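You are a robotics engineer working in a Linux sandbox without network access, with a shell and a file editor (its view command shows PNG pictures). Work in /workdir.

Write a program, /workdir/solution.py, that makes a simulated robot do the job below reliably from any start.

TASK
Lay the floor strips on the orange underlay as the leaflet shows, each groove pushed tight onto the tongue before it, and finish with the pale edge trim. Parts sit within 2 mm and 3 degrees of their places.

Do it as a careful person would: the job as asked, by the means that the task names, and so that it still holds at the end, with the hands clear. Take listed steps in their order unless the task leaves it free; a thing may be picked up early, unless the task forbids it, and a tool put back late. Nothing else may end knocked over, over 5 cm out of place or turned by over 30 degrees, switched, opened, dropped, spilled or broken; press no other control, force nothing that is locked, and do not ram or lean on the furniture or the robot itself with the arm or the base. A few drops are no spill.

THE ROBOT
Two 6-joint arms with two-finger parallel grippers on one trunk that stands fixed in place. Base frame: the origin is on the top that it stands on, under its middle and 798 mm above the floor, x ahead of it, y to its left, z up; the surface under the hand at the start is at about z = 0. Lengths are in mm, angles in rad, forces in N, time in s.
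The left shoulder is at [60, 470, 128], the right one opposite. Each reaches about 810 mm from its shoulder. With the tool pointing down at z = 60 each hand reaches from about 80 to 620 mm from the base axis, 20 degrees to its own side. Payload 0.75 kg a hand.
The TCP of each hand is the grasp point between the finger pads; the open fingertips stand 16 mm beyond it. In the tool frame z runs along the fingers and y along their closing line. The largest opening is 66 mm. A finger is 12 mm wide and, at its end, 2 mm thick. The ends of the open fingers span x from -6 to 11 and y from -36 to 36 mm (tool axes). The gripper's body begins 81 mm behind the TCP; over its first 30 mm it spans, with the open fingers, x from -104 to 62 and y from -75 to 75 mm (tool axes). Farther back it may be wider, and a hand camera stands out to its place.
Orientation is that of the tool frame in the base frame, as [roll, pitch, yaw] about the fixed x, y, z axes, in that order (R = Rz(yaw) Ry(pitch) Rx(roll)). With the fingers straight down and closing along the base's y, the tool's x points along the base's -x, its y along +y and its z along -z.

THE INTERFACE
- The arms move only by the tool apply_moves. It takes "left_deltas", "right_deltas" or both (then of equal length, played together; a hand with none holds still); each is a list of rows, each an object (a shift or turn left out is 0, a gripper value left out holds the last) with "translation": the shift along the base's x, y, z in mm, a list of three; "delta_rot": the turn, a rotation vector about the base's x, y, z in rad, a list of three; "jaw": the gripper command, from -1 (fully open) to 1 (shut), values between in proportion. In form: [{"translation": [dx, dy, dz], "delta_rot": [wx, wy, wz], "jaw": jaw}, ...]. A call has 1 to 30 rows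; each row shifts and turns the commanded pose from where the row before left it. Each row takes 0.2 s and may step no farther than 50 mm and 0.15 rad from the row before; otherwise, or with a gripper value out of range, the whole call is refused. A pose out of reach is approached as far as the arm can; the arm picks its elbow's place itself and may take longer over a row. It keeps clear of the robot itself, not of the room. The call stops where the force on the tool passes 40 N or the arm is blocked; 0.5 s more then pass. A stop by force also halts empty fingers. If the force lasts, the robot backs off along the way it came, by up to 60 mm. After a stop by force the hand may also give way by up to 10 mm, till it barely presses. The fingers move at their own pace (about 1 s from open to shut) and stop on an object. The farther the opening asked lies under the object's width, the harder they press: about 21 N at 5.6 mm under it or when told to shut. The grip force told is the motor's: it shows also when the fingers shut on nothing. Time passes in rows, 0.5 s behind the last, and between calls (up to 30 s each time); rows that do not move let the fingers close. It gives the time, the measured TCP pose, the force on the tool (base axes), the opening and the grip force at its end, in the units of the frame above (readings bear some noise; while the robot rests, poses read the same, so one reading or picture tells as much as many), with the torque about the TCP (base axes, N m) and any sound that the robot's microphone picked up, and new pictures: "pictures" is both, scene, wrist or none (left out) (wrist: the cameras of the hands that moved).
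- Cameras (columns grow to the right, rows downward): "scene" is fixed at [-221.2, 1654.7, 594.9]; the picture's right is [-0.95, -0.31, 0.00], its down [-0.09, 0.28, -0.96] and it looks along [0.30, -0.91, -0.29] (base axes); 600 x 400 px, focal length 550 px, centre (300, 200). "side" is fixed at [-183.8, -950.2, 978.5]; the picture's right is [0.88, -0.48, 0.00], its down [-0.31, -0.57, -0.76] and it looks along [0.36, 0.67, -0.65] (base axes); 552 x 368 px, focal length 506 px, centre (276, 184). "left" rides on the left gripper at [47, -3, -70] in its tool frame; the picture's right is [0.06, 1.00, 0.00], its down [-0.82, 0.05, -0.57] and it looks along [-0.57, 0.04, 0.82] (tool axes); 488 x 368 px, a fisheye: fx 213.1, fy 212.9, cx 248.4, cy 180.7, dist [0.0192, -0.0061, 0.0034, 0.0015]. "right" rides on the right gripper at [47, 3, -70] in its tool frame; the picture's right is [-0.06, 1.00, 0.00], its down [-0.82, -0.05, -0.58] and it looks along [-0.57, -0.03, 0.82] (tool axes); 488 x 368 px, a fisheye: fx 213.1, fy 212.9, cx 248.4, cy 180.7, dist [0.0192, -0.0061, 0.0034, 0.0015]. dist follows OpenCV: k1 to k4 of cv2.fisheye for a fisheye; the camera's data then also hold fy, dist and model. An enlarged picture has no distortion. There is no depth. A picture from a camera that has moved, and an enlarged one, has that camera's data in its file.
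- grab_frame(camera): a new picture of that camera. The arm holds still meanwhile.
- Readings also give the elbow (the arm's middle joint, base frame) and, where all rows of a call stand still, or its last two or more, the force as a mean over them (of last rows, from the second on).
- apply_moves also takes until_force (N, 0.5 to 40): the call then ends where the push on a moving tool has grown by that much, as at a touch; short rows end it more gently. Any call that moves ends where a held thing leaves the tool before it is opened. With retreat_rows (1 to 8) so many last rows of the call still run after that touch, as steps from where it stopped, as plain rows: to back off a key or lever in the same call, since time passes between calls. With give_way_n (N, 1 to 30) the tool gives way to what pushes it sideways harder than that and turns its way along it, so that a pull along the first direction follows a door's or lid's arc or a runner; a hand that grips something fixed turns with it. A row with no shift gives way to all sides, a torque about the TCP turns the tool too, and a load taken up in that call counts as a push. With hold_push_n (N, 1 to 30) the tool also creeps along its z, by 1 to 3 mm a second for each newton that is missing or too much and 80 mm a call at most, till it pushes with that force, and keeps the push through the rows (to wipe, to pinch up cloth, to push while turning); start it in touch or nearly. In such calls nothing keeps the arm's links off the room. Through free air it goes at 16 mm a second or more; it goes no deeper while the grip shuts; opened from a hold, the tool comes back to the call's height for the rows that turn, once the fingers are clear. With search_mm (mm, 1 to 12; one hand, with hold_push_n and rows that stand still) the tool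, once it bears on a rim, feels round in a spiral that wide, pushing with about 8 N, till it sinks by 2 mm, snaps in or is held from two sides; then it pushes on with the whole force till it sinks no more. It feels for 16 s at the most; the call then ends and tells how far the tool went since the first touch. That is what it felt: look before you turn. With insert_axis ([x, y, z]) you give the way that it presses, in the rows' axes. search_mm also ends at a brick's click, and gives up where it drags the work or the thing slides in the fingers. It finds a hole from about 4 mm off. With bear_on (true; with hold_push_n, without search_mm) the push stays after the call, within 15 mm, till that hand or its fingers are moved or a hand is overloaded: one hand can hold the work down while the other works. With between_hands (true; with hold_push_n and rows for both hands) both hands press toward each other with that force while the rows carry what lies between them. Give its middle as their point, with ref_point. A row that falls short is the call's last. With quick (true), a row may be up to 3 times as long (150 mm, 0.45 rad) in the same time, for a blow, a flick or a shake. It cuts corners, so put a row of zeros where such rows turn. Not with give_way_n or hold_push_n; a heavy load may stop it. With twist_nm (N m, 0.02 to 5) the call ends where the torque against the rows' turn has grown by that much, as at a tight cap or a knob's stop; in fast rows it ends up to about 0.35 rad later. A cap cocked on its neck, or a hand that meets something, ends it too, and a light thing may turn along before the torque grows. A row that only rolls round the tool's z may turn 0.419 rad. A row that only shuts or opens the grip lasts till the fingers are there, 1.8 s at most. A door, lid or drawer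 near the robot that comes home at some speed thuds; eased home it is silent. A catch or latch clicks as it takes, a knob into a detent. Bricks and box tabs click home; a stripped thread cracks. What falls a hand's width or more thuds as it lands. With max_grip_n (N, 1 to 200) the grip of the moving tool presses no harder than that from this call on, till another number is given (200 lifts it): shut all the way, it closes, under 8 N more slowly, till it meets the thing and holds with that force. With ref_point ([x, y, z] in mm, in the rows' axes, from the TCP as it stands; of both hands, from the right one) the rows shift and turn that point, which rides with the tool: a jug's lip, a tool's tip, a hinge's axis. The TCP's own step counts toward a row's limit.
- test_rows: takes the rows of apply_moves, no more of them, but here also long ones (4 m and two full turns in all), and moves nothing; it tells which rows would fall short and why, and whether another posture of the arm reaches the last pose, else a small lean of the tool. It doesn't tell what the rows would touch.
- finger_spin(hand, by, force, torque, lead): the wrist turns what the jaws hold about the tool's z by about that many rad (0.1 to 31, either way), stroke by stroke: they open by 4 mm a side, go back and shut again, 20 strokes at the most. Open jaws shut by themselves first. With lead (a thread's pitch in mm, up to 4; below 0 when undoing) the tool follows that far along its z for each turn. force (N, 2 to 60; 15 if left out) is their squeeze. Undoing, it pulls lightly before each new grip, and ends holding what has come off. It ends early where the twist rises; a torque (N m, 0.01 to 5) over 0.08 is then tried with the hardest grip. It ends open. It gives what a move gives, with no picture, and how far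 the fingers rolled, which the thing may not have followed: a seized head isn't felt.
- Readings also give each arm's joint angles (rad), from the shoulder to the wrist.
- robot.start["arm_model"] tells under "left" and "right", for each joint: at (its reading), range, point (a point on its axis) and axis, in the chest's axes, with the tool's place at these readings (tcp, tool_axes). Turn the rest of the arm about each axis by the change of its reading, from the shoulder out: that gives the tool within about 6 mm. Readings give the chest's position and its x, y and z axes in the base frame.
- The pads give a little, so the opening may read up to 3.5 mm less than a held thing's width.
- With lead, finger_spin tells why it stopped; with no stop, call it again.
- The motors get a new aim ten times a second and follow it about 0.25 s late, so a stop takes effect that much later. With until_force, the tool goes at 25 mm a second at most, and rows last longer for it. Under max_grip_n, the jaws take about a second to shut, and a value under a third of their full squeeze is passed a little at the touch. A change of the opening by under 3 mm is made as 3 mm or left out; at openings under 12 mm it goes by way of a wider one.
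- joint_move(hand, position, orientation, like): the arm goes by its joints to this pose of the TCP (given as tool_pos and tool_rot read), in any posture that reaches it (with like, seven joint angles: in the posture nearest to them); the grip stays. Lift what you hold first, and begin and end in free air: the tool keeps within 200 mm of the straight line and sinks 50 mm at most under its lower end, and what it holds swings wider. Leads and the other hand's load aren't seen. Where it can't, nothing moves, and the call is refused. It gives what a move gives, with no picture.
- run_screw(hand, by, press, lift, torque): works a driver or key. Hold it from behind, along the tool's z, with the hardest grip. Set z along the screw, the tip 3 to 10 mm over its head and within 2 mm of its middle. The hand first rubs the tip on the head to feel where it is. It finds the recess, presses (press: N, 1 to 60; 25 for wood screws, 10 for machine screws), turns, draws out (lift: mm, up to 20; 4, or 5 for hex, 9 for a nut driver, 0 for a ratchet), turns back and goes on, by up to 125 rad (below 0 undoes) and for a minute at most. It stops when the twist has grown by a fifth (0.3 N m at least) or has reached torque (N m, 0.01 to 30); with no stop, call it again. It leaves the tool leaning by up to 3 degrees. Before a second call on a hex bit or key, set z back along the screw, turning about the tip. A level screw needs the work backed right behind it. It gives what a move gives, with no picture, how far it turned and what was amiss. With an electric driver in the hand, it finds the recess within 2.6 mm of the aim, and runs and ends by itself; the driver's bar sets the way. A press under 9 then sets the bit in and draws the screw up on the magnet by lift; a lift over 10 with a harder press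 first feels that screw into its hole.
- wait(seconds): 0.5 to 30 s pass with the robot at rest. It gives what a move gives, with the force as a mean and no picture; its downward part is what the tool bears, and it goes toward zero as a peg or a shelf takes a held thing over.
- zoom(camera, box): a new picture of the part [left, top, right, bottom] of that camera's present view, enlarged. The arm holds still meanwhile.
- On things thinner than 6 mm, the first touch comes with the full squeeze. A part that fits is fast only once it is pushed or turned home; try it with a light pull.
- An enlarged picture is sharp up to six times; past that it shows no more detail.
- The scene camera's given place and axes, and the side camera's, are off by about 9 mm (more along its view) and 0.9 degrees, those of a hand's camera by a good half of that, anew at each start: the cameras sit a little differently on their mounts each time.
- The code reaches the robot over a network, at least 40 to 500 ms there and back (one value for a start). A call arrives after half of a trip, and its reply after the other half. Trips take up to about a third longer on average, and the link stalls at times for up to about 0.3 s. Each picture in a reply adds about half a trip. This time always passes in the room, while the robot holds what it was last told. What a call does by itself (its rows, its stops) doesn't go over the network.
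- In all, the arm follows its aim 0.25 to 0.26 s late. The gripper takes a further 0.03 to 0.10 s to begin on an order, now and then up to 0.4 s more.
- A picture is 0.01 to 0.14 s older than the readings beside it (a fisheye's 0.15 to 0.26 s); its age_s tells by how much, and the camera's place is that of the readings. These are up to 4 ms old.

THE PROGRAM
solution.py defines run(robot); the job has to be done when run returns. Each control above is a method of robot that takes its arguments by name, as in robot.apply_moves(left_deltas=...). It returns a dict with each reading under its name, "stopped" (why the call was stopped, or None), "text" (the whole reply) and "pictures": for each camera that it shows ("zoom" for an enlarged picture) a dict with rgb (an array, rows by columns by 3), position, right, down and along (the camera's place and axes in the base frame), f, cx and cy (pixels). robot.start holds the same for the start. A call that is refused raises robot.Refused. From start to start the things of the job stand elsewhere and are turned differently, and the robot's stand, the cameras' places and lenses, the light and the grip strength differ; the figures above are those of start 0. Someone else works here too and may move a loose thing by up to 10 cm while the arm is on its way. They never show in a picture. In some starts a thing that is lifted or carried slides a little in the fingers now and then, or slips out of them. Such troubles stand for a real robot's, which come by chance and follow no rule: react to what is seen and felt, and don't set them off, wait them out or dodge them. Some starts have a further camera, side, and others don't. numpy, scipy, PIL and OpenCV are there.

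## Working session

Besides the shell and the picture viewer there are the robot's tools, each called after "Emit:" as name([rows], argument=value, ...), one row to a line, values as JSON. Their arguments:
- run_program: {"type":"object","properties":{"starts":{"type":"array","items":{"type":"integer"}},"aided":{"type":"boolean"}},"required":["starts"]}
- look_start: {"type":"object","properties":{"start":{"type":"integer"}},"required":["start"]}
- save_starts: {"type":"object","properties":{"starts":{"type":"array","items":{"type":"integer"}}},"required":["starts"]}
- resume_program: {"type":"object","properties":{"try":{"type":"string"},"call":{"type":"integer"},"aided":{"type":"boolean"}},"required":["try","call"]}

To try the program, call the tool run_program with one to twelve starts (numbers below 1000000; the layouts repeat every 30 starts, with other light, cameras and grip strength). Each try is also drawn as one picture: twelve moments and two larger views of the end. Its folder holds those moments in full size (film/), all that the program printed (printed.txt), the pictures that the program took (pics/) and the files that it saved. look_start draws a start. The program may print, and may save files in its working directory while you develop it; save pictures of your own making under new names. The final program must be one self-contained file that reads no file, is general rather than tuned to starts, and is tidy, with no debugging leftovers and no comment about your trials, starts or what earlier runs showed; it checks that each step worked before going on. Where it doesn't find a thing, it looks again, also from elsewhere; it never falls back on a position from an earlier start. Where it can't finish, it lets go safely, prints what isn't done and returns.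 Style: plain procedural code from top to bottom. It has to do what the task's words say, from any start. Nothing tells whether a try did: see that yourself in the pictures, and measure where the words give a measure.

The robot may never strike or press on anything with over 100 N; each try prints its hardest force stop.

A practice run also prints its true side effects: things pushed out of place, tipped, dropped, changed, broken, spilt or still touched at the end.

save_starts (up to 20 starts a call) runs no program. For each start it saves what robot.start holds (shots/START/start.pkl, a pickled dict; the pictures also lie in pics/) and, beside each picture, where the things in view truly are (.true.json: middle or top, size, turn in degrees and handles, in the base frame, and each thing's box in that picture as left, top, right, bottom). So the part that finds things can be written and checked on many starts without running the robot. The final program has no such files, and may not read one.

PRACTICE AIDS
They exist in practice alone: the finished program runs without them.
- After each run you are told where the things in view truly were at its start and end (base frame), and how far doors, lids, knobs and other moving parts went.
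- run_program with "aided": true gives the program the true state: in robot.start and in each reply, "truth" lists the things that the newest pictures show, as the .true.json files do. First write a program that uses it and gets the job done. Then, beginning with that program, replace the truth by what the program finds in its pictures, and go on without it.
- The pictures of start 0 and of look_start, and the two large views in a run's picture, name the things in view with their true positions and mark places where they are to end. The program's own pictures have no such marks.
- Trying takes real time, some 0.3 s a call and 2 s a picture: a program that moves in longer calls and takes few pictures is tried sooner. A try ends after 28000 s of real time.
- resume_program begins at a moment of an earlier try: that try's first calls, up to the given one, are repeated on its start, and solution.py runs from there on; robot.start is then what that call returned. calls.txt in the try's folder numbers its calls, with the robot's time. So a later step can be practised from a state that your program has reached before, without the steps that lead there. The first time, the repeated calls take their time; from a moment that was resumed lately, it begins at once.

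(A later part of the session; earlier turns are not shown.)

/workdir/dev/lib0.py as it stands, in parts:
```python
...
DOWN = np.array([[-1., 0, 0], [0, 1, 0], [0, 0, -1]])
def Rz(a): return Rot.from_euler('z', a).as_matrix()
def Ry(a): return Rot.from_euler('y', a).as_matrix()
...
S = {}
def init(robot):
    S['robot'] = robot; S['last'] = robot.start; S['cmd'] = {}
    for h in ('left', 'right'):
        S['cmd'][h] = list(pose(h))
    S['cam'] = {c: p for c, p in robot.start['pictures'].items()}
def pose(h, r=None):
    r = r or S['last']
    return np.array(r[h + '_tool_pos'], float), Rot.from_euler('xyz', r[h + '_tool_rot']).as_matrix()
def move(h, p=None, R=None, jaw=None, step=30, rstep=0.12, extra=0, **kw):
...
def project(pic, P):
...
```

View /workdir/v1.png

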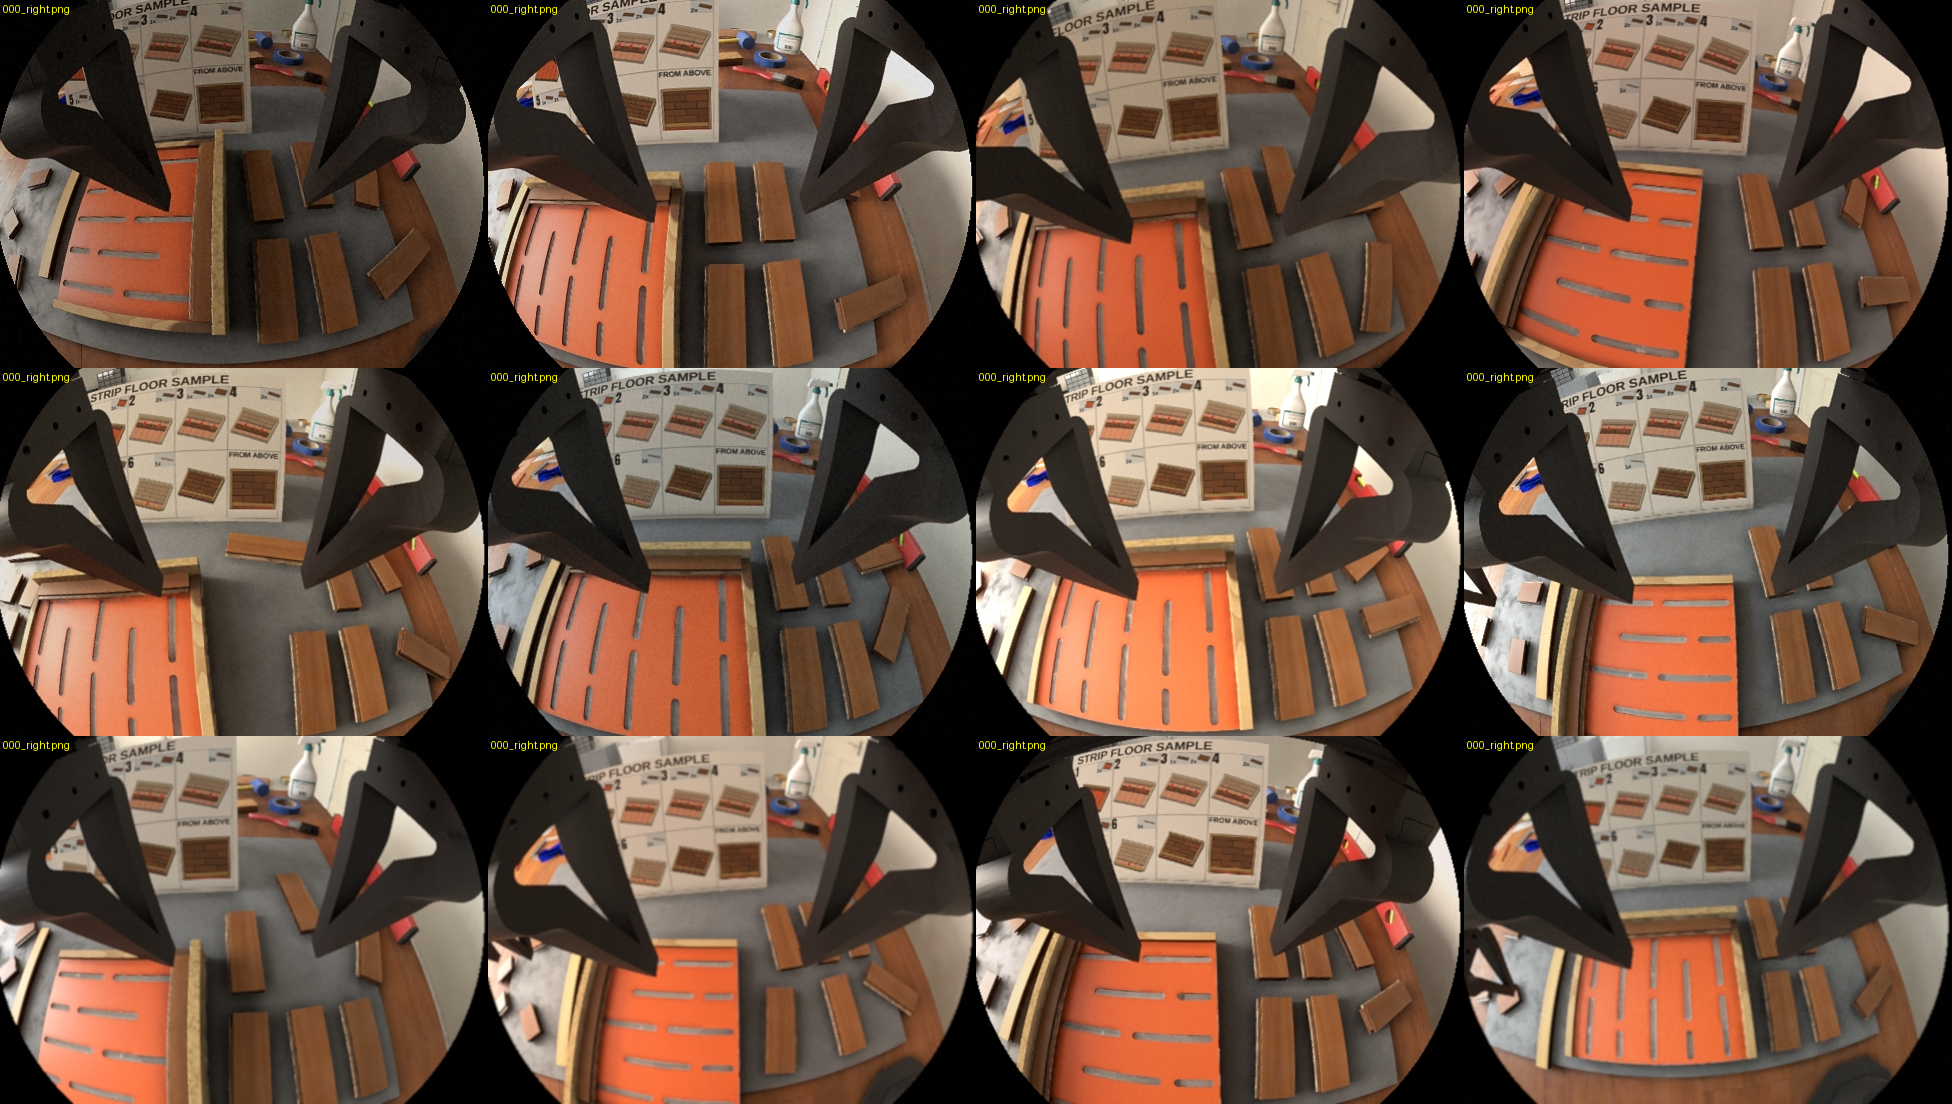

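View /workdir/v2.png

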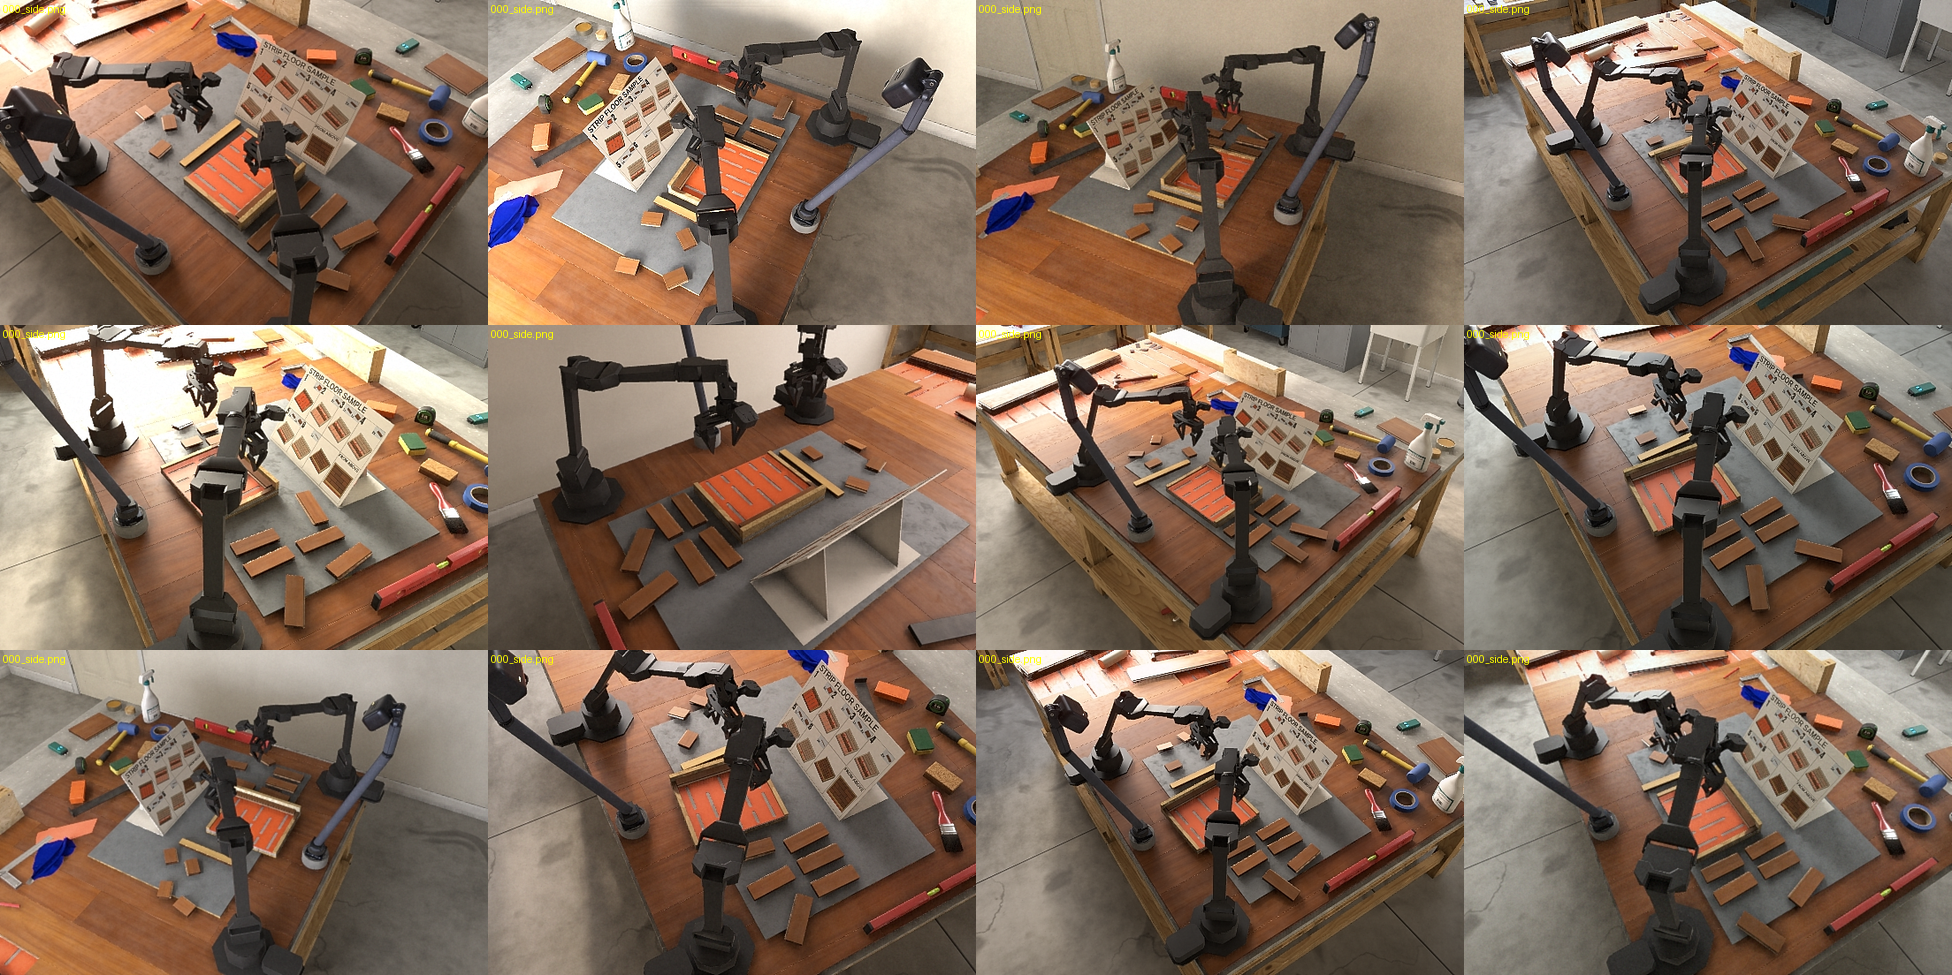

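```bash
cd /workdir && cat > dev/kin_test.py <<'EOF'
import pickle, numpy as np
from scipy.spatial.transform import Rotation as Rot
np.set_printoptions(precision=2,suppress=True)
for s in (0,1,7):
    d=pickle.load(open(f'shots/{s}/start.pkl','rb'))
    for h in ('left','right'):
        m=d['arm_model'][h]
        pts=np.array(m['point']);ax=np.array(m['axis']);at=np.array(m['at'])
        def fk(q):
            T=np.eye(4);out=[]
            for i in range(7):
                if i==2: continue
                R=Rot.from_rotvec(ax[i]*(q[i]-at[i])).as_matrix()
                A=np.eye(4);A[:3,:3]=R;A[:3,3]=pts[i]-R@pts[i]
                out.append((T[:3,:3]@pts[i]+T[:3,3],T[:3,:3]@ax[i]))
                T=T@A
            return out,T[:3,:3]@m['tcp']+T[:3,3],T[:3,:3]@np.array(m['tool_axes']).T
        o,p,R=fk(np.zeros(7))
        if s<2:
            for a,b in o: print(a,b)
        print(s,h,p,R.ravel())
    print({c:(p['f'],p['cx'],p['cy'],p.get('dist'),p['rgb'].shape) for c,p in d['pictures'].items()})
for s in range(30):
    d=pickle.load(open(f'shots/{s}/start.pkl','rb'))
    p=d['pictures']['left'];R=Rot.from_euler('xyz',d['left_tool_rot']).as_matrix()
    if s%5==0: print(s,R.T@(p['position']-d['left_tool_pos']),R.T@p['along'],R.T@p['right'],p['f'],p['cx'],p['cy'],p['dist'])
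EOF
python3 dev/kin_test.py
```

```text
[ 60. 470. -48.] [ 0.  0. -1.]
[ 60. 470.   0.] [0. 1. 0.]
[119.48 470.   300.07] [ 0.  1. -0.]
[119.5  470.04 500.13] [ 0. -0. -1.]
[119.46 469.98 600.1 ] [0. 1. 0.]
[119.45 470.06 704.91] [-0.  0. -1.]
0 left [119.37 469.98 799.92] [ 1.  0. -0. -0.  1. -0.  0.  0.  1.]
[  60. -470.  -48.] [0. 0. 1.]
[  60. -470.    0.] [0. 1. 0.]
[ 119.56 -470.04  299.99] [ 0.  1. -0.]
[ 119.52 -469.95  499.99] [0. 0. 1.]
[ 119.51 -469.95  600.02] [0. 1. 0.]
[ 119.52 -470.03  704.73] [ 0. -0.  1.]
0 right [ 119.46 -470.    799.74] [ 1. -0. -0.  0.  1. -0.  0.  0.  1.]
{'scene': (549.5, 300.0, 200.0, None, (400, 600, 3)), 'right': (213.1, 248.4, 180.7, array([ 0.02, -0.01,  0.  ,  0.  ]), (368, 488, 3)), 'left': (213.1, 248.4, 180.7, array([ 0.02, -0.01,  0.  ,  0.  ]), (368, 488, 3)), 'side': (505.5, 276.0, 184.0, None, (368, 552, 3))}
[ 60. 470. -48.] [ 0.  0. -1.]
[ 60. 470.   0.] [0. 1. 0.]
[119.56 469.98 300.02] [ 0.  1. -0.]
[119.54 469.97 499.99] [ 0.  0. -1.]
[119.47 470.03 599.97] [-0.  1.  0.]
[119.44 469.91 704.68] [ 0.  0. -1.]
1 left [119.27 469.92 799.69] [ 1.  0. -0. -0.  1. -0.  0.  0.  1.]
[  60. -470.  -48.] [0. 0. 1.]
[  60. -470.   -0.] [0. 1. 0.]
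[ 119.53 -470.03  300.09] [ 0.  1. -0.]
[ 119.49 -469.98  500.02] [-0.  0.  1.]
[ 119.52 -469.99  600.02] [ 0.  1. -0.]
[ 119.42 -469.98  704.73] [-0.  0.  1.]
1 right [ 119.33 -469.99  799.73] [ 1. -0. -0.  0.  1.  0.  0. -0.  1.]
{'scene': (490.5, 300.0, 200.0, None, (400, 600, 3)), 'right': (213.1, 248.4, 180.7, array([ 0.02, -0.01,  0.  ,  0.  ]), (368, 488, 3)), 'left': (213.1, 248.4, 180.7, array([ 0.02, -0.01,  0.  ,  0.  ]), (368, 488, 3)), 'side': (505.5, 276.0, 184.0, None, (368, 552, 3))}
7 left [119.34 470.03 799.68] [ 1.  0. -0. -0.  1.  0.  0. -0.  1.]
7 right [ 119.32 -470.02  799.84] [ 1. -0. -0.  0.  1. -0.  0.  0.  1.]
{'scene': (549.5, 300.0, 200.0, None, (400, 600, 3)), 'right': (213.1, 248.4, 180.7, array([ 0.02, -0.01,  0.  ,  0.  ]), (368, 488, 3)), 'left': (213.1, 248.4, 180.7, array([ 0.02, -0.01,  0.  ,  0.  ]), (368, 488, 3)), 'side': (505.5, 276.0, 184.0, None, (368, 552, 3))}
0 [ 46.93  -2.56 -70.91] [-0.57  0.03  0.82] [ 0.06  1.   -0.  ] 213.1 248.4 180.7 [ 0.02 -0.01  0.    0.  ]
5 [ 47.85  -3.22 -70.49] [-0.57  0.04  0.82] [ 0.06  1.   -0.  ] 213.1 248.4 180.7 [ 0.02 -0.01  0.    0.  ]
10 [ 47.89  -2.23 -70.49] [-0.57  0.03  0.82] [ 0.06  1.   -0.  ] 213.1 248.4 180.7 [ 0.02 -0.01  0.    0.  ]
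15 [ 46.69  -2.54 -70.62] [-0.57  0.03  0.82] [0.06 1.   0.  ] 213.1 248.4 180.7 [ 0.02 -0.01  0.    0.  ]
20 [ 47.09  -3.23 -70.71] [-0.57  0.03  0.82] [ 0.06  1.   -0.  ] 213.1 248.4 180.7 [ 0.02 -0.01  0.    0.  ]
25 [ 46.99  -3.67 -70.71] [-0.57  0.04  0.82] [ 0.06  1.   -0.  ] 213.1 248.4 180.7 [ 0.02 -0.01  0.    0.  ]
```

```bash
cd /workdir && cat >> dev/lib0.py <<'EOF'
SH = {'left': np.array([60., 470, 128]), 'right': np.array([60., -470, 128])}
L1, L2, L3, BETA = np.hypot(59.5, 300), 300.0, 199.75, np.arctan2(59.5, 300)
def ik(h, p, R):
    W = p - L3 * R[:, 2] - SH[h]
    d = np.linalg.norm(W)
    c = (d * d - L1 * L1 - L2 * L2) / (2 * L1 * L2)
    if c > 1: return None
    e = np.arccos(c)
    q1 = np.arctan2(W[1], W[0])
    up = np.arctan2(np.hypot(W[0], W[1]), W[2]) - np.arctan2(L2 * np.sin(e), L1 + L2 * np.cos(e))
    q2, q3 = up - BETA, e + BETA
    M = (Rz(q1) @ Ry(q2 + q3)).T @ R
    q5 = np.arccos(np.clip(M[2, 2], -1, 1)); q4 = np.arctan2(M[1, 2], M[0, 2]); q6 = np.arctan2(M[2, 1], -M[2, 0])
    return np.array([q1, q2, q3, q4, q5, q6])
def reach(h, p, R): return np.linalg.norm(p - L3 * R[:, 2] - SH[h])
LOG = []
def log(r, **kw):
    LOG.append(dict(r, cmd={k: [np.array(a) for a in v] for k, v in S['cmd'].items()}, **kw))
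def dump():
    pickle.dump(LOG, open('log.pkl', 'wb'))
def brief(h, r=None):
    r = r or S['last']; p, R = pose(h, r); pc, Rc = S['cmd'][h]
    extra = [l for l in r['text'].split('\n') if not l.startswith(('left_', 'right_', 'chest', 't:')) and 'joints allow' not in l and 'stops so far' not in l]
    print('t%.1f' % r['t'], h[0], p.round(1), 'err', (p - pc).round(1), np.degrees(Rot.from_matrix(R @ Rc.T).as_rotvec()).round(1), 'F', r[h + '_wrist_force'], 'op', r[h + '_opening'], r[h + '_finger_force'], *extra)
EOF
cat > dev/e2.py <<'EOF'
def run(robot):
    init(robot)
    log(robot.start, hand=None)
    rng = np.random.default_rng(1)
    for h, o, sg in (('right', 'left', -1), ('left', 'right', 1)):
        move(o, [300, -sg * 330, 230], DOWN)
        n = 0
        while n < 22:
            p = np.array([rng.uniform(230, 440), -30 + sg * rng.uniform(-80, 170), rng.uniform(85, 250)])
            d = p - SH[h]; az = np.arctan2(d[1], d[0])
            lean = rng.uniform(-0.1, 0.35)
            R = Rz(az) @ Ry(-lean) @ Rz(rng.uniform(-2.2, 2.2)) @ DOWN
            if reach(h, p, R) > 585: continue
            q = ik(h, p, R)
            if abs(q[5]) > 2.6 or q[4] > 2.0: continue
            R0 = S['cmd'][h][1]
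            if np.linalg.norm(Rot.from_matrix(R @ R0.T).as_rotvec()) > 1.6: continue
            r = move(h, p, R, extra=3, pictures='wrist'); brief(h); log(r, hand=h)
            if 'out of reach' in r['text'] or r['stopped']: S['cmd'][h] = list(pose(h))
            n += 1
        move(h, [300, sg * 200, 230], DOWN)
    dump()
EOF
cat dev/lib0.py dev/e2.py > solution.py
```

```text
(no output)
```

Emit:
run_program(starts=[2], aided=true)

```text
start 2: the program ran to its end; ended at 150 s after 48 calls; force stops 0; side effects: none; picture: runs/006_start2/film.png
truly, at the start (base frame, mm): sample bay middle [351.0, -30.0, 36.0], turned -90.0 degrees; long floor strip middle [290.0, -243.0, 17.0], turned -92.0 degrees; long floor strip middle [290.0, -323.0, 17.0], turned -89.0 degrees; short floor strip middle [326.0, 257.0, 17.0], turned 56.0 degrees; long floor strip middle [279.0, -462.0, 16.0], turned 5.0 degrees; short floor strip middle [470.0, 248.0, 17.0], turned -70.0 degrees; long floor strip middle [460.0, -243.0, 17.0], turned -89.0 degrees; long floor strip middle [460.0, -323.0, 17.0], turned -92.0 degrees; short floor strip middle [446.0, 424.0, 13.0], turned 105.0 degrees; long floor strip middle [528.0, -472.0, 14.0], turned -97.0 degrees; short floor strip middle [285.0, 391.0, 17.0], turned -38.0 degrees; pale edge trim middle [365.0, 175.0, 17.0], turned -90.0 degrees; grey work board middle [495.0, -30.0, 5.0], turned -90.0 degrees; leaflet middle [684.0, -30.0, 142.0], turned -90.0 degrees
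truly, at the end (base frame, mm): sample bay middle [351.0, -30.0, 36.0], turned -90.0 degrees; long floor strip middle [290.0, -243.0, 17.0], turned -92.0 degrees; long floor strip middle [290.0, -323.0, 17.0], turned -89.0 degrees; short floor strip middle [326.0, 257.0, 17.0], turned 56.0 degrees; long floor strip middle [279.0, -462.0, 16.0], turned 5.0 degrees; short floor strip middle [470.0, 248.0, 17.0], turned -70.0 degrees; long floor strip middle [460.0, -243.0, 17.0], turned -89.0 degrees; long floor strip middle [460.0, -323.0, 17.0], turned -92.0 degrees; short floor strip middle [446.0, 424.0, 13.0], turned 105.0 degrees; long floor strip middle [528.0, -472.0, 14.0], turned -97.0 degrees; short floor strip middle [285.0, 391.0, 17.0], turned -38.0 degrees; pale edge trim middle [365.0, 175.0, 17.0], turned -90.0 degrees; grey work board middle [495.0, -30.0, 5.0], turned -90.0 degrees
 [-3.  1. -0.] F [4.9, 7.6, -0.3] op 66.0 0.1
t63.1 r [ 399.7 -105.8  129.9] err [  0.4   1.8 -14.9] [-2.4  0.6  0. ] F [4.3, 7.0, 0.2] op 66.0 0.1
t66.6 r [323.5 -43.  164.8] err [-0.3 -0.   1.1] [-0.3 -0.4  0.1] F [-5.1, -7.2, -2.6] op 66.0 0.1
t68.7 r [ 382.3 -100.3  118.1] err [ -1.5   0.2 -14.4] [-1.7  1.1  0.3] F [5.8, 6.9, 0.3] op 66.0 0.1
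t75.7 l [244.9 136.7 176.8] err [-0.9  6.   2.7] [-0.6  1.  -0. ] F [-2.8, 5.0, -0.9] op 66.0 0.0
t79.4 l [253.9 -13.3 104.6] err [-0.9  6.6  4.2] [1.  1.7 0.2] F [-3.6, 7.3, -1.9] op 66.0 0.2
t82.1 l [255.3 -11.9 127.7] err [ -2.5   1.4 -13.3] [ 1.8  2.  -0.5] F [3.5, -8.0, -0.1] op 66.0 0.0
t85.8 l [245.2 120.9 182.8] err [-2.  -0.8 -4.9] [2.4 1.9 0.3] F [3.8, -6.4, 1.6] op 66.0 0.2
t89.6 l [286.6  32.9 181.6] err [-1.6  5.3  4.6] [ 0.   1.3 -0.3] F [-2.5, 6.5, -1.0] op 66.0 0.1
t93.5 l [348.6 133.2 151.8] err [-2.3  1.5 -8.8] [ 2.5  2.3 -0.1] F [4.6, -6.6, 1.1] op 66.0 0.2
t97.4 l [311.2  36.9 190. ] err [0.2 6.8 2.6] [ 0.1  1.  -0.2] F [-3.9, 8.0, -3.3] op 66.0 0.1
t101.5 l [240.4  55.8  81.6] err [ -1.9   5.8 -11.1] [3.2 1.8 0.5] F [1.8, -4.1, -1.2] op 66.0 0.0
t104.8 l [284.8  36.9 221.4] err [-2.3  2.8  3.5] [ 0.6  1.4 -0.1] F [-3.3, 5.6, -2.4] op 66.0 0.1
t107.9 l [268.2  50.6 104.3] err [  0.9   3.9 -13.2] [1.4 1.6 0.1] F [3.7, -7.5, -0.2] op 66.0 0.0
t111.5 l [286.9 117.9 162.3] err [-1.4 -0.3 -7.7] [2.1 2.1 0.1] F [3.6, -6.9, 1.1] op 66.0 0.1
t115.8 l [306.4  66.8 120.3] err [-3.6  7.9  1.7] [-0.1  0.6  0. ] F [-2.7, 6.2, -1.2] op 66.0 0.2
t119.9 l [302.4 128.1 211.9] err [-2.7  1.9 -7.2] [ 1.8  2.3 -0.4] F [3.6, -5.1, 1.0] op 66.0 0.0
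t123.0 l [326.8  57.4 149.3] err [-3.3  7.5  0.9] [ 0.3  1.1 -0.6] F [-3.2, 5.8, -0.6] op 66.0 0.0
t125.7 l [289.7 101.8 163.5] err [-3.3  8.3  1.5] [0.1 1.5 0.4] F [-4.0, 5.7, -2.3] op 66.0 0.1
t128.2 l [273.6 -24.5 174. ] err [-1.9  5.  -0.4] [ 0.6  1.5 -0.1] F [-5.3, 11.2, -4.2] op 66.0 0.0
t131.6 l [272.9 139.  199.2] err [-1.2  1.1 -5.7] [ 2.4  1.9 -0.2] F [3.1, -5.7, 1.3] op 66.0 0.1
t135.1 l [368.3   4.4 154. ] err [-4.8  4.4  0.3] [ 0.4  1.5 -0.8] F [-6.1, 9.0, -3.1] op 66.0 0.1
t139.0 l [286.2  -2.8 146.9] err [ -1.8   2.1 -16.1] [1.4 0.9 0.2] F [2.4, -5.7, -0.5] op 66.0 0.2
t142.1 l [344.6 110.3 114.8] err [-3.5  2.8 -2.8] [0.2 2.  0.3] F [1.9, -2.2, -1.3] op 66.0 0.0
t145.6 l [256.5  34.3 181.3] err [-2.3  5.3  1.6] [-0.2 -0.1 -0.1] F [-2.5, 8.0, -2.2] op 66.0 0.1
t148.2 l [379.3 133.5 199.9] err [ -0.7   2.4 -11. ] [1.1 1.  0.1] F [5.8, -6.9, 1.8] op 66.0 0.2
```

```bash
cd /workdir; d=$(ls -d runs/* | tail -1); ls $d; cat $d/printed.txt | cut -c1-220
```

```text
calls.txt
film
film.png
log.pkl
pics
printed.txt
solution.py
t4.8 r [ 335.  -186.5  111.7] err [-2.5  1.1  2.9] [-0.1 -0.1 -0.1] F [1.1, 0.8, 1.8] op 66.0 0.2
t8.3 r [ 317.3 -160.1  154.7] err [-1.6 -3.2  2.2] [-1.1 -0.8  0. ] F [-2.9, -4.2, -2.2] op 66.0 0.0
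t12.0 r [383.8 -87.  139.6] err [-4.4 -2.5  0.2] [-0.2 -0.1 -0.3] F [-4.5, -4.6, -0.2] op 66.0 0.1
t16.0 r [338.5  19.3 187.1] err [ 0.1 -1.7 -0.8] [-0.   0.9 -0.2] F [-5.8, -8.6, -4.0] op 66.0 0.1
t18.9 r [ 365.  -158.9  169.8] err [  0.3   4.3 -13. ] [-1.3  2.5 -0.1] F [5.4, 5.2, 0.8] op 66.0 0.0
t21.2 r [339.2 -79.6 211. ] err [ 2.2 -1.9  1.8] [-0.5  1.3  0. ] F [-5.4, -7.3, -4.3] op 66.0 0.1
t25.3 r [ 249.1 -163.   221.9] err [ 2.   0.8 -5.2] [-0.8  0.9  0.3] F [3.1, 3.8, 0.2] op 66.0 0.0
t27.9 r [262.2 -72.1 232.9] err [ 0.6 -1.5  0.3] [ 0.3  0.7 -0.3] F [-3.3, -7.1, -4.0] op 66.0 0.1
t31.6 r [ 237.4 -115.1  230.4] err [ 2.3  3.3 -6.2] [-2.5  1.6  0.3] F [2.9, 5.9, 1.2] op 66.0 0.0
t34.1 r [365.2 -56.8 228.4] err [-2.1  1.   0.3] [-0.4  1.3  0.7] F [-4.6, -7.5, -3.4] op 66.0 0.2
t36.8 r [287.6  30.2 131.7] err [ 3.7 -1.5  4.2] [-0.2  1.   0.7] F [1.6, 1.0, 1.9] op 66.0 0.1
t40.1 r [255.5 -43.  141.4] err [ -1.5   1.1 -13.1] [-1.4  0.8  0.5] F [2.6, 7.3, -0.3] op 66.0 0.0
t42.8 r [ 351.4 -158.5  191.3] err [ -1.8   1.4 -13.6] [-1.   1.3  0.4] F [0.4, 0.6, -3.4] op 66.0 0.1
t45.6 r [304.8  21.5 120.1] err [-2.4 -1.1  1.6] [-0.1 -0.3  0.1] F [-4.9, -9.7, -2.8] op 66.0 0.1
t48.5 r [390.  -94.4 219.5] err [  0.6   4.8 -16.9] [-1.3  1.3  0.2] F [4.9, 5.9, 1.4] op 66.0 0.1
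t51.4 r [247.2 -70.3 124.6] err [1.  1.8 4.5] [0.4 0.2 0. ] F [0.3, 0.9, 2.2] op 66.0 0.0
t54.1 r [ 311.8 -190.3  179.5] err [-0.1  3.4 -8.7] [-0.6  1.4  0.3] F [4.2, 4.9, 1.9] op 66.0 0.1
t57.4 r [335.1  43.6 163.8] err [-0.7 -2.2 -2.6] [-0.  -0.2  0.2] F [-4.4, -8.1, -2.9] op 66.0 0.1
t61.2 r [385.1 -61.  102.1] err [ -2.   -0.3 -17.4] [-3.  1. -0.] F [4.9, 7.6, -0.3] op 66.0 0.1
t63.1 r [ 399.7 -105.8  129.9] err [  0.4   1.8 -14.9] [-2.4  0.6  0. ] F [4.3, 7.0, 0.2] op 66.0 0.1
t66.6 r [323.5 -43.  164.8] err [-0.3 -0.   1.1] [-0.3 -0.4  0.1] F [-5.1, -7.2, -2.6] op 66.0 0.1
t68.7 r [ 382.3 -100.3  118.1] err [ -1.5   0.2 -14.4] [-1.7  1.1  0.3] F [5.8, 6.9, 0.3] op 66.0 0.1
t75.7 l [244.9 136.7 176.8] err [-0.9  6.   2.7] [-0.6  1.  -0. ] F [-2.8, 5.0, -0.9] op 66.0 0.0
t79.4 l [253.9 -13.3 104.6] err [-0.9  6.6  4.2] [1.  1.7 0.2] F [-3.6, 7.3, -1.9] op 66.0 0.2
t82.1 l [255.3 -11.9 127.7] err [ -2.5   1.4 -13.3] [ 1.8  2.  -0.5] F [3.5, -8.0, -0.1] op 66.0 0.0
t85.8 l [245.2 120.9 182.8] err [-2.  -0.8 -4.9] [2.4 1.9 0.3] F [3.8, -6.4, 1.6] op 66.0 0.2
t89.6 l [286.6  32.9 181.6] err [-1.6  5.3  4.6] [ 0.   1.3 -0.3] F [-2.5, 6.5, -1.0] op 66.0 0.1
t93.5 l [348.6 133.2 151.8] err [-2.3  1.5 -8.8] [ 2.5  2.3 -0.1] F [4.6, -6.6, 1.1] op 66.0 0.2
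t97.4 l [311.2  36.9 190. ] err [0.2 6.8 2.6] [ 0.1  1.  -0.2] F [-3.9, 8.0, -3.3] op 66.0 0.1
t101.5 l [240.4  55.8  81.6] err [ -1.9   5.8 -11.1] [3.2 1.8 0.5] F [1.8, -4.1, -1.2] op 66.0 0.0
t104.8 l [284.8  36.9 221.4] err [-2.3  2.8  3.5] [ 0.6  1.4 -0.1] F [-3.3, 5.6, -2.4] op 66.0 0.1
t107.9 l [268.2  50.6 104.3] err [  0.9   3.9 -13.2] [1.4 1.6 0.1] F [3.7, -7.5, -0.2] op 66.0 0.0
t111.5 l [286.9 117.9 162.3] err [-1.4 -0.3 -7.7] [2.1 2.1 0.1] F [3.6, -6.9, 1.1] op 66.0 0.1
t115.8 l [306.4  66.8 120.3] err [-3.6  7.9  1.7] [-0.1  0.6  0. ] F [-2.7, 6.2, -1.2] op 66.0 0.2
t119.9 l [302.4 128.1 211.9] err [-2.7  1.9 -7.2] [ 1.8  2.3 -0.4] F [3.6, -5.1, 1.0] op 66.0 0.0
t123.0 l [326.8  57.4 149.3] err [-3.3  7.5  0.9] [ 0.3  1.1 -0.6] F [-3.2, 5.8, -0.6] op 66.0 0.0
t125.7 l [289.7 101.8 163.5] err [-3.3  8.3  1.5] [0.1 1.5 0.4] F [-4.0, 5.7, -2.3] op 66.0 0.1
t128.2 l [273.6 -24.5 174. ] err [-1.9  5.  -0.4] [ 0.6  1.5 -0.1] F [-5.3, 11.2, -4.2] op 66.0 0.0
t131.6 l [272.9 139.  199.2] err [-1.2  1.1 -5.7] [ 2.4  1.9 -0.2] F [3.1, -5.7, 1.3] op 66.0 0.1
t135.1 l [368.3   4.4 154. ] err [-4.8  4.4  0.3] [ 0.4  1.5 -0.8] F [-6.1, 9.0, -3.1] op 66.0 0.1
t139.0 l [286.2  -2.8 146.9] err [ -1.8   2.1 -16.1] [1.4 0.9 0.2] F [2.4, -5.7, -0.5] op 66.0 0.2
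t142.1 l [344.6 110.3 114.8] err [-3.5  2.8 -2.8] [0.2 2.  0.3] F [1.9, -2.2, -1.3] op 66.0 0.0
t145.6 l [256.5  34.3 181.3] err [-2.3  5.3  1.6] [-0.2 -0.1 -0.1] F [-2.5, 8.0, -2.2] op 66.0 0.1
t148.2 l [379.3 133.5 199.9] err [ -0.7   2.4 -11. ] [1.1 1.  0.1] F [5.8, -6.9, 1.8] op 66.0 0.2
```

```bash
cd /workdir && cat > dev/an1.py <<'EOF'
import sys; sys.path.insert(0,'dev')
from lib0 import *
np.set_printoptions(precision=2,suppress=True,linewidth=200)
L=pickle.load(open('runs/006_start2/log.pkl','rb'))
def qread(h,r):
    q=np.array(r[h+'_joint angles'])[[0,1,3,4,5,6]]
    if h=='left': q=q*[-1,1,1,-1,1,-1]
    return q
prev={}
for r in L[1:]:
    h=r['hand'];qc=ik(h,*r['cmd'][h]);q=qread(h,r);qi=ik(h,*pose(h,r))
    d=q-prev.get(h,q);prev[h]=q
    print(h[0],'q',q,'ikdiff',np.abs(qi-q).max().round(3),'err',(1000*(q-qc)).round(0),'dq',d)
EOF
python3 dev/an1.py; python3 -c "
import pickle
from PIL import Image
L=pickle.load(open('/workdir/runs/006_start2/log.pkl','rb'))
ims=[Image.fromarray(r['pictures'][r['hand']]['rgb']) for r in L[1:]][::4]
W=Image.new('RGB',(488*4,368*3))
for k,i in enumerate(ims): W.paste(i,((k%4)*488,(k//4)*368))
W.save('/workdir/v1.png')
"
```

```text
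r q [ 0.8   0.    2.01 -0.01  0.81  0.84] ikdiff 0.004 err [ 9. -6. -3. -5.  9. 12.] dq [0. 0. 0. 0. 0. 0.]
r q [ 0.89  0.08  1.73 -0.02  1.19  2.09] ikdiff 0.002 err [  8.  -9.   2. -24.  11.  15.] dq [ 0.08  0.08 -0.28 -0.02  0.39  1.25]
r q [ 0.87  0.34  1.42 -0.01  1.13  0.88] ikdiff 0.002 err [  6. -15.  24.  -7.  -5.  12.] dq [-0.02  0.26 -0.3   0.02 -0.07 -1.22]
r q [ 1.05  0.6   0.85  0.01  1.46 -0.5 ] ikdiff 0.002 err [-6.  1. -0. 14.  7. -4.] dq [ 0.18  0.25 -0.58  0.02  0.33 -1.38]
r q [ 0.79  0.29  1.38  0.01  1.5  -1.5 ] ikdiff 0.002 err [  0.  47. -26.  14.  25.  -1.] dq [-0.26 -0.31  0.53  0.    0.05 -0.99]
r q [ 0.94  0.49  0.93  0.01  1.78 -1.42] ikdiff 0.002 err [-12.  19. -35.  14.  37. -11.] dq [ 0.15  0.2  -0.45  0.    0.27  0.08]
r q [ 1.01 -0.17  1.81  0.01  1.23  0.11] ikdiff 0.001 err [ -8.  19.  -4.  10.   6. -16.] dq [ 0.07 -0.67  0.89 -0.   -0.55  1.53]
r q [ 1.09  0.24  1.24  0.01  1.57 -0.4 ] ikdiff 0.001 err [-9. -3.  4. 14.  2. -4.] dq [ 0.08  0.42 -0.57  0.    0.34 -0.51]
r q [ 1.1  -0.02  1.61  0.01  1.33 -1.71] ikdiff 0.002 err [ -6.  44. -40.   7.  44.  -9.] dq [ 0.01 -0.27  0.37 -0.01 -0.24 -1.31]
r q [ 0.93  0.46  0.93  0.02  1.59 -1.38] ikdiff 0.001 err [ -1.  18. -32.  16.  34. -12.] dq [-0.17  0.48 -0.68  0.01  0.26  0.33]
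r q [ 1.14  0.54  1.13  0.02  1.24 -0.9 ] ikdiff 0.003 err [-15.   7. -26.  19.  31. -28.] dq [ 0.21  0.08  0.2   0.   -0.35  0.48]
r q [1.14 0.29 1.49 0.01 1.2  0.18] ikdiff 0.003 err [  2.  27.  -1.   5.   1. -11.] dq [ 0.   -0.25  0.36 -0.01 -0.04  1.08]
r q [0.82 0.21 1.42 0.01 1.48 0.22] ikdiff 0.002 err [ 4. 22. 12.  5. -4. -5.] dq [-0.32 -0.08 -0.07  0.    0.28  0.04]
r q [ 1.11  0.73  0.82 -0.    1.57  0.82] ikdiff 0.002 err [  4. -11.  15.  -3.  -4.   2.] dq [ 0.29  0.52 -0.6  -0.01  0.09  0.6 ]
r q [0.85 0.38 1.09 0.   1.5  0.  ] ikdiff 0.001 err [ 4. 35. -2.  2.  0.  2.] dq [-0.26 -0.35  0.27  0.01 -0.07 -0.82]
r q [ 1.13  0.34  1.46  0.01  1.38 -0.03] ikdiff 0.001 err [ -4.   1. -16.   5.  11.  -4.] dq [ 0.28 -0.04  0.37  0.   -0.12 -0.03]
r q [ 0.83 -0.05  1.81  0.01  1.2  -0.1 ] ikdiff 0.002 err [ 1. 28. -5. 12.  4. -8.] dq [-0.3  -0.39  0.35  0.01 -0.18 -0.07]
r q [ 1.08  0.59  0.95 -0.    1.26  0.94] ikdiff 0.002 err [  0. -13.  31.  -2. -19.  -5.] dq [ 0.25  0.64 -0.85 -0.01  0.06  1.04]
r q [ 0.91  0.44  1.39 -0.02  1.05  2.14] ikdiff 0.004 err [ 11.  41. -17. -23.  27.  14.] dq [-0.17 -0.15  0.44 -0.02 -0.21  1.2 ]
r q [ 0.83  0.37  1.41 -0.02  1.16  2.1 ] ikdiff 0.003 err [ 11.  38. -15. -23.  13.  13.] dq [-0.08 -0.08  0.02  0.    0.11 -0.04]
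r q [ 1.02  0.56  0.96 -0.01  1.67  1.22] ikdiff 0.002 err [ 4.  0. -5. -7.  6.  2.] dq [ 0.19  0.2  -0.45  0.02  0.5  -0.87]
r q [ 0.85  0.35  1.48 -0.01  1.1   1.09] ikdiff 0.001 err [ 4. 31. -4. -5.  9. -0.] dq [-0.17 -0.22  0.53  0.   -0.57 -0.13]
l q [-1.05 -0.07  1.84 -0.02  1.12 -0.1 ] ikdiff 0.002 err [ 18. -20.  13. -24.   8.  24.] dq [0. 0. 0. 0. 0. 0.]
l q [-1.18  0.51  1.26 -0.02  1.23  1.07] ikdiff 0.002 err [ 10.  -7.  -4. -23.  41.  12.] dq [-0.13  0.58 -0.59  0.    0.11  1.17]
l q [-1.18  0.42  1.35 -0.03  1.13  0.38] ikdiff 0.001 err [  6.  28.  -6. -26.  22.  20.] dq [ 0.01 -0.09  0.09 -0.   -0.1  -0.69]
l q [-1.08  0.2   1.47 -0.01  1.57  1.7 ] ikdiff 0.002 err [ -1.  36. -31.  -9.  47.  -4.] dq [ 0.1  -0.22  0.13  0.02  0.44  1.32]
l q [-1.08  0.39  1.19 -0.02  1.45  0.35] ikdiff 0.002 err [ 11. -13.   3. -23.  22.  17.] dq [-0.01  0.2  -0.29 -0.01 -0.12 -1.35]
l q [-0.86  0.17  1.63 -0.    1.13  1.96] ikdiff 0.001 err [  1.  33. -24.  -2.  51.   3.] dq [ 0.22 -0.23  0.45  0.02 -0.32  1.61]
l q [-1.04  0.53  0.94 -0.02  1.68  0.46] ikdiff 0.004 err [ 12. -15.  16. -16.   9.  14.] dq [-0.18  0.36 -0.7  -0.01  0.55 -1.5 ]
l q [-1.16  0.48  1.39 -0.01  1.41  1.85] ikdiff 0.002 err [  4.  35. -12.  -9.  42.  -1.] dq [-0.12 -0.05  0.45  0.01 -0.27  1.39]
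l q [-1.09  0.49  0.89 -0.02  1.76  0.96] ikdiff 0.002 err [  5.   6. -24. -17.  38.   4.] dq [ 0.07  0.01 -0.5  -0.01  0.35 -0.89]
l q [-1.1   0.44  1.37 -0.01  1.36  0.04] ikdiff 0.002 err [ 12.  24.   7. -14.   5.  14.] dq [-0.02 -0.05  0.47  0.   -0.4  -0.92]
l q [-0.99  0.23  1.5  -0.01  1.44  1.44] ikdiff 0.001 err [  2.  35. -25. -10.  41.   3.] dq [ 0.11 -0.21  0.13  0.    0.07  1.4 ]
l q [-1.02  0.39  1.4  -0.01  1.3  -0.18] ikdiff 0.002 err [  6. -28.  40. -12.  -7.  11.] dq [-0.03  0.16 -0.1  -0.   -0.13 -1.62]
l q [-0.95  0.01  1.64 -0.02  1.2   1.35] ikdiff 0.002 err [  5.  21. -11. -16.  38.  15.] dq [ 0.07 -0.38  0.24 -0.   -0.1   1.53]
l q [-0.99  0.26  1.53 -0.02  1.02  0.44] ikdiff 0.002 err [  9. -19.  22. -23.  14.  28.] dq [-0.04  0.25 -0.11 -0.01 -0.17 -0.9 ]
l q [-1.    0.26  1.44 -0.02  1.44  0.95] ikdiff 0.002 err [ 13. -18.  22. -19.  14.  10.] dq [-0.01  0.01 -0.09  0.    0.41  0.51]
l q [-1.16  0.65  0.77 -0.02  1.66  0.66] ikdiff 0.001 err [  8.  -8.  15. -21.  13.   8.] dq [-0.15  0.39 -0.67 -0.    0.22 -0.29]
l q [-1.   -0.04  1.73 -0.01  1.21  1.99] ikdiff 0.001 err [  1.  30. -23.  -7.  47.   6.] dq [ 0.16 -0.69  0.96  0.01 -0.45  1.32]
l q [-0.98  0.6   0.94 -0.02  1.4   0.86] ikdiff 0.003 err [  4. -12.  19. -19.  13.  17.] dq [ 0.02  0.64 -0.79 -0.01  0.19 -1.13]
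l q [-1.12  0.43  1.25 -0.    1.23 -0.63] ikdiff 0.002 err [  1.  17.  24.  -3. -11.  -3.] dq [-0.14 -0.17  0.31  0.02 -0.17 -1.49]
l q [-0.89  0.43  1.34 -0.03  1.44  0.48] ikdiff 0.001 err [  9.   4.   4. -26.  16.   8.] dq [ 0.23  0.    0.09 -0.02  0.22  1.11]
l q [-1.15  0.46  1.08 -0.    1.64 -0.95] ikdiff 0.001 err [  0. -28.  41.   0. -17.   2.] dq [-0.26  0.02 -0.26  0.03  0.2  -1.42]
l q [-0.81  0.23  1.38  0.    1.34 -0.98] ikdiff 0.001 err [ 2. 10. 17.  2. -2.  1.] dq [ 0.33 -0.23  0.29  0.   -0.3  -0.03]
```

View /workdir/v1.png

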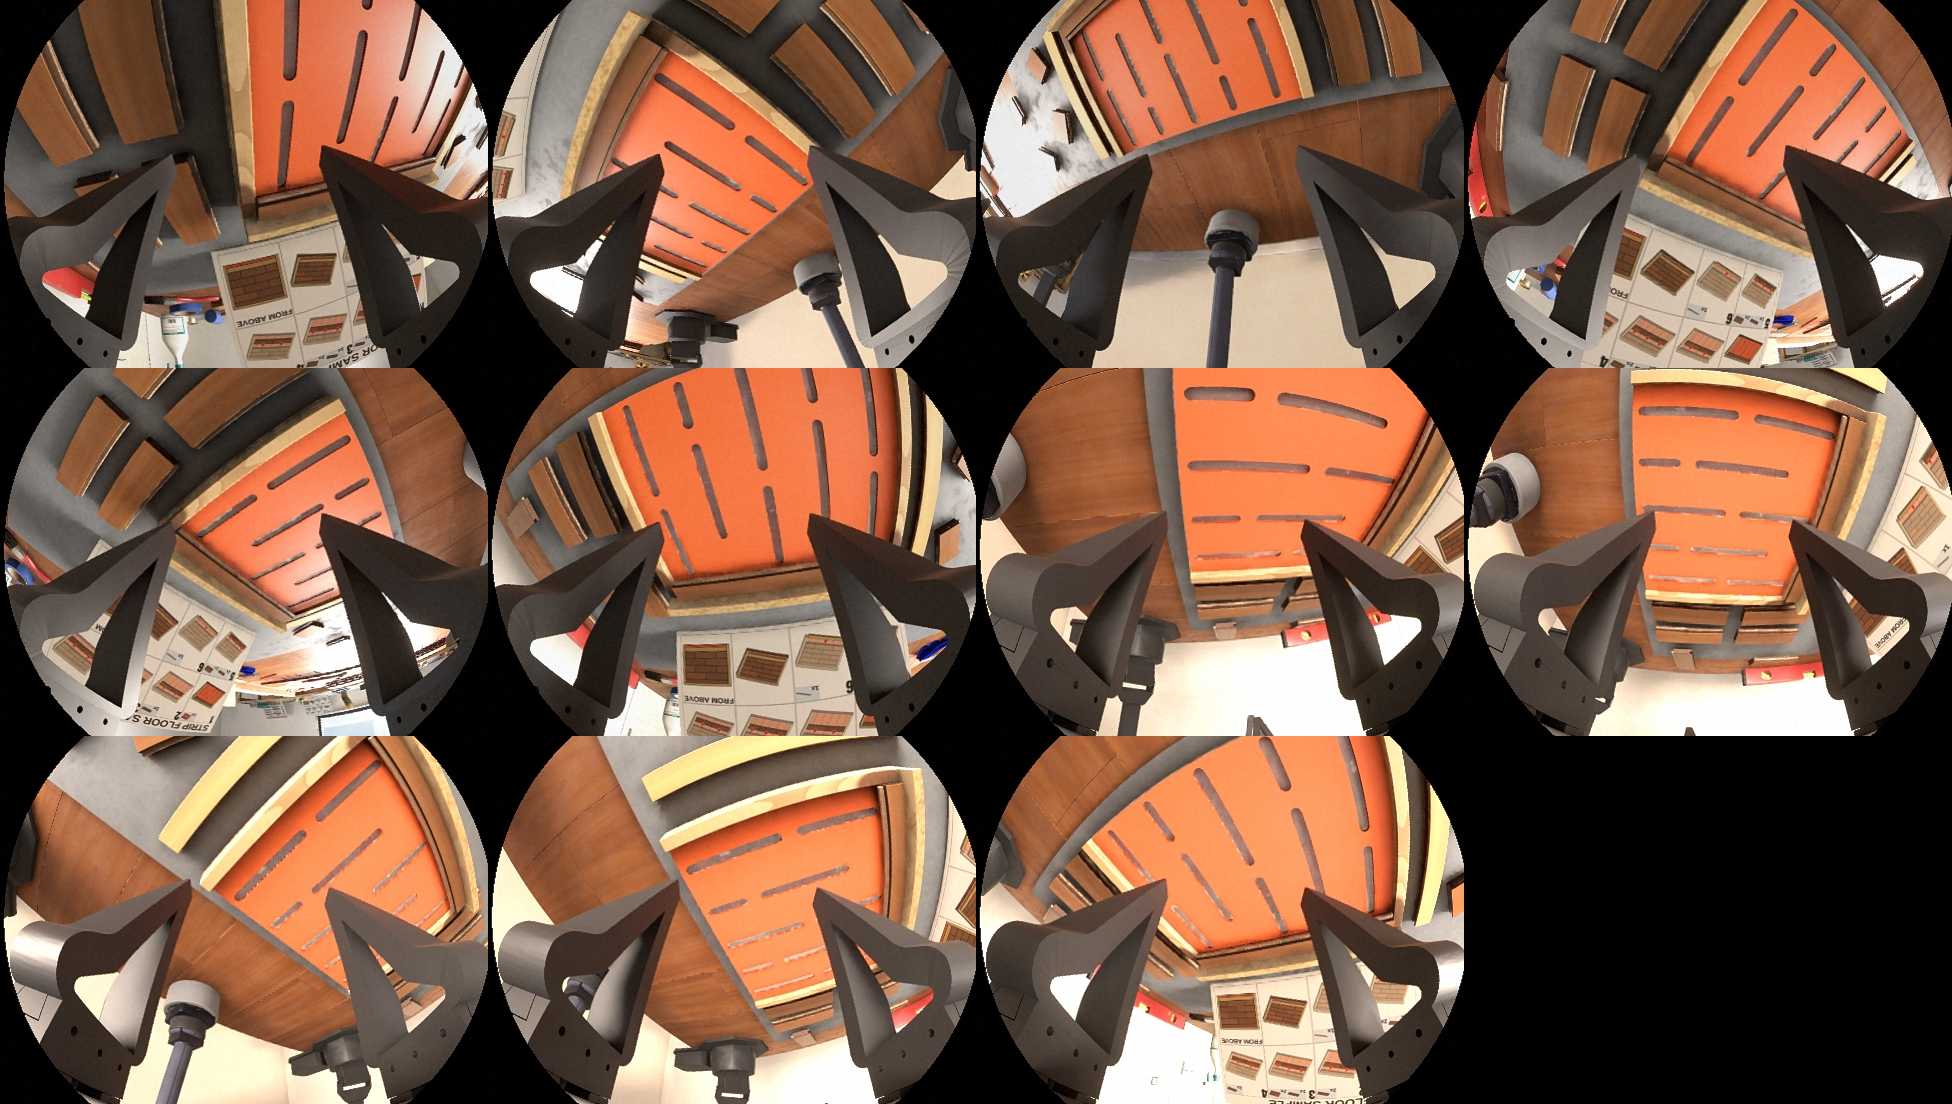

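```bash
cd /workdir && cat > dev/an2.py <<'EOF'
import sys; sys.path.insert(0,'dev')
from lib0 import *
L=pickle.load(open('runs/006_start2/log.pkl','rb'))
def ortho(pic,z,s=2):
    u,v=np.meshgrid(np.arange(-180,180,1/s),np.arange(160,-160,-1/s))
    P=np.c_[351+v.ravel(),-30-u.ravel(),np.full(u.size,z)]
    uv=project(pic,P).astype(np.float32)
    im=cv2.remap(pic['rgb'],uv[:,0].reshape(u.shape),uv[:,1].reshape(u.shape),cv2.INTER_CUBIC)
    for k in range(-150,151,50):
        cv2.line(im,(int((k+180)*s),0),(int((k+180)*s),im.shape[0]),(0,255,255),1)
        cv2.line(im,(0,int((160-k)*s)),(im.shape[1],int((160-k)*s)),(0,255,255),1)
    return im
ims=[ortho(L[i]['pictures'][L[i]['hand']],27) for i in (13,15,21,41)]
cv2.imwrite('v1.png',np.vstack([np.hstack(ims[:2]),np.hstack(ims[2:])])[:,:,::-1])
EOF
python3 dev/an2.py
```

```text
(no output)
```

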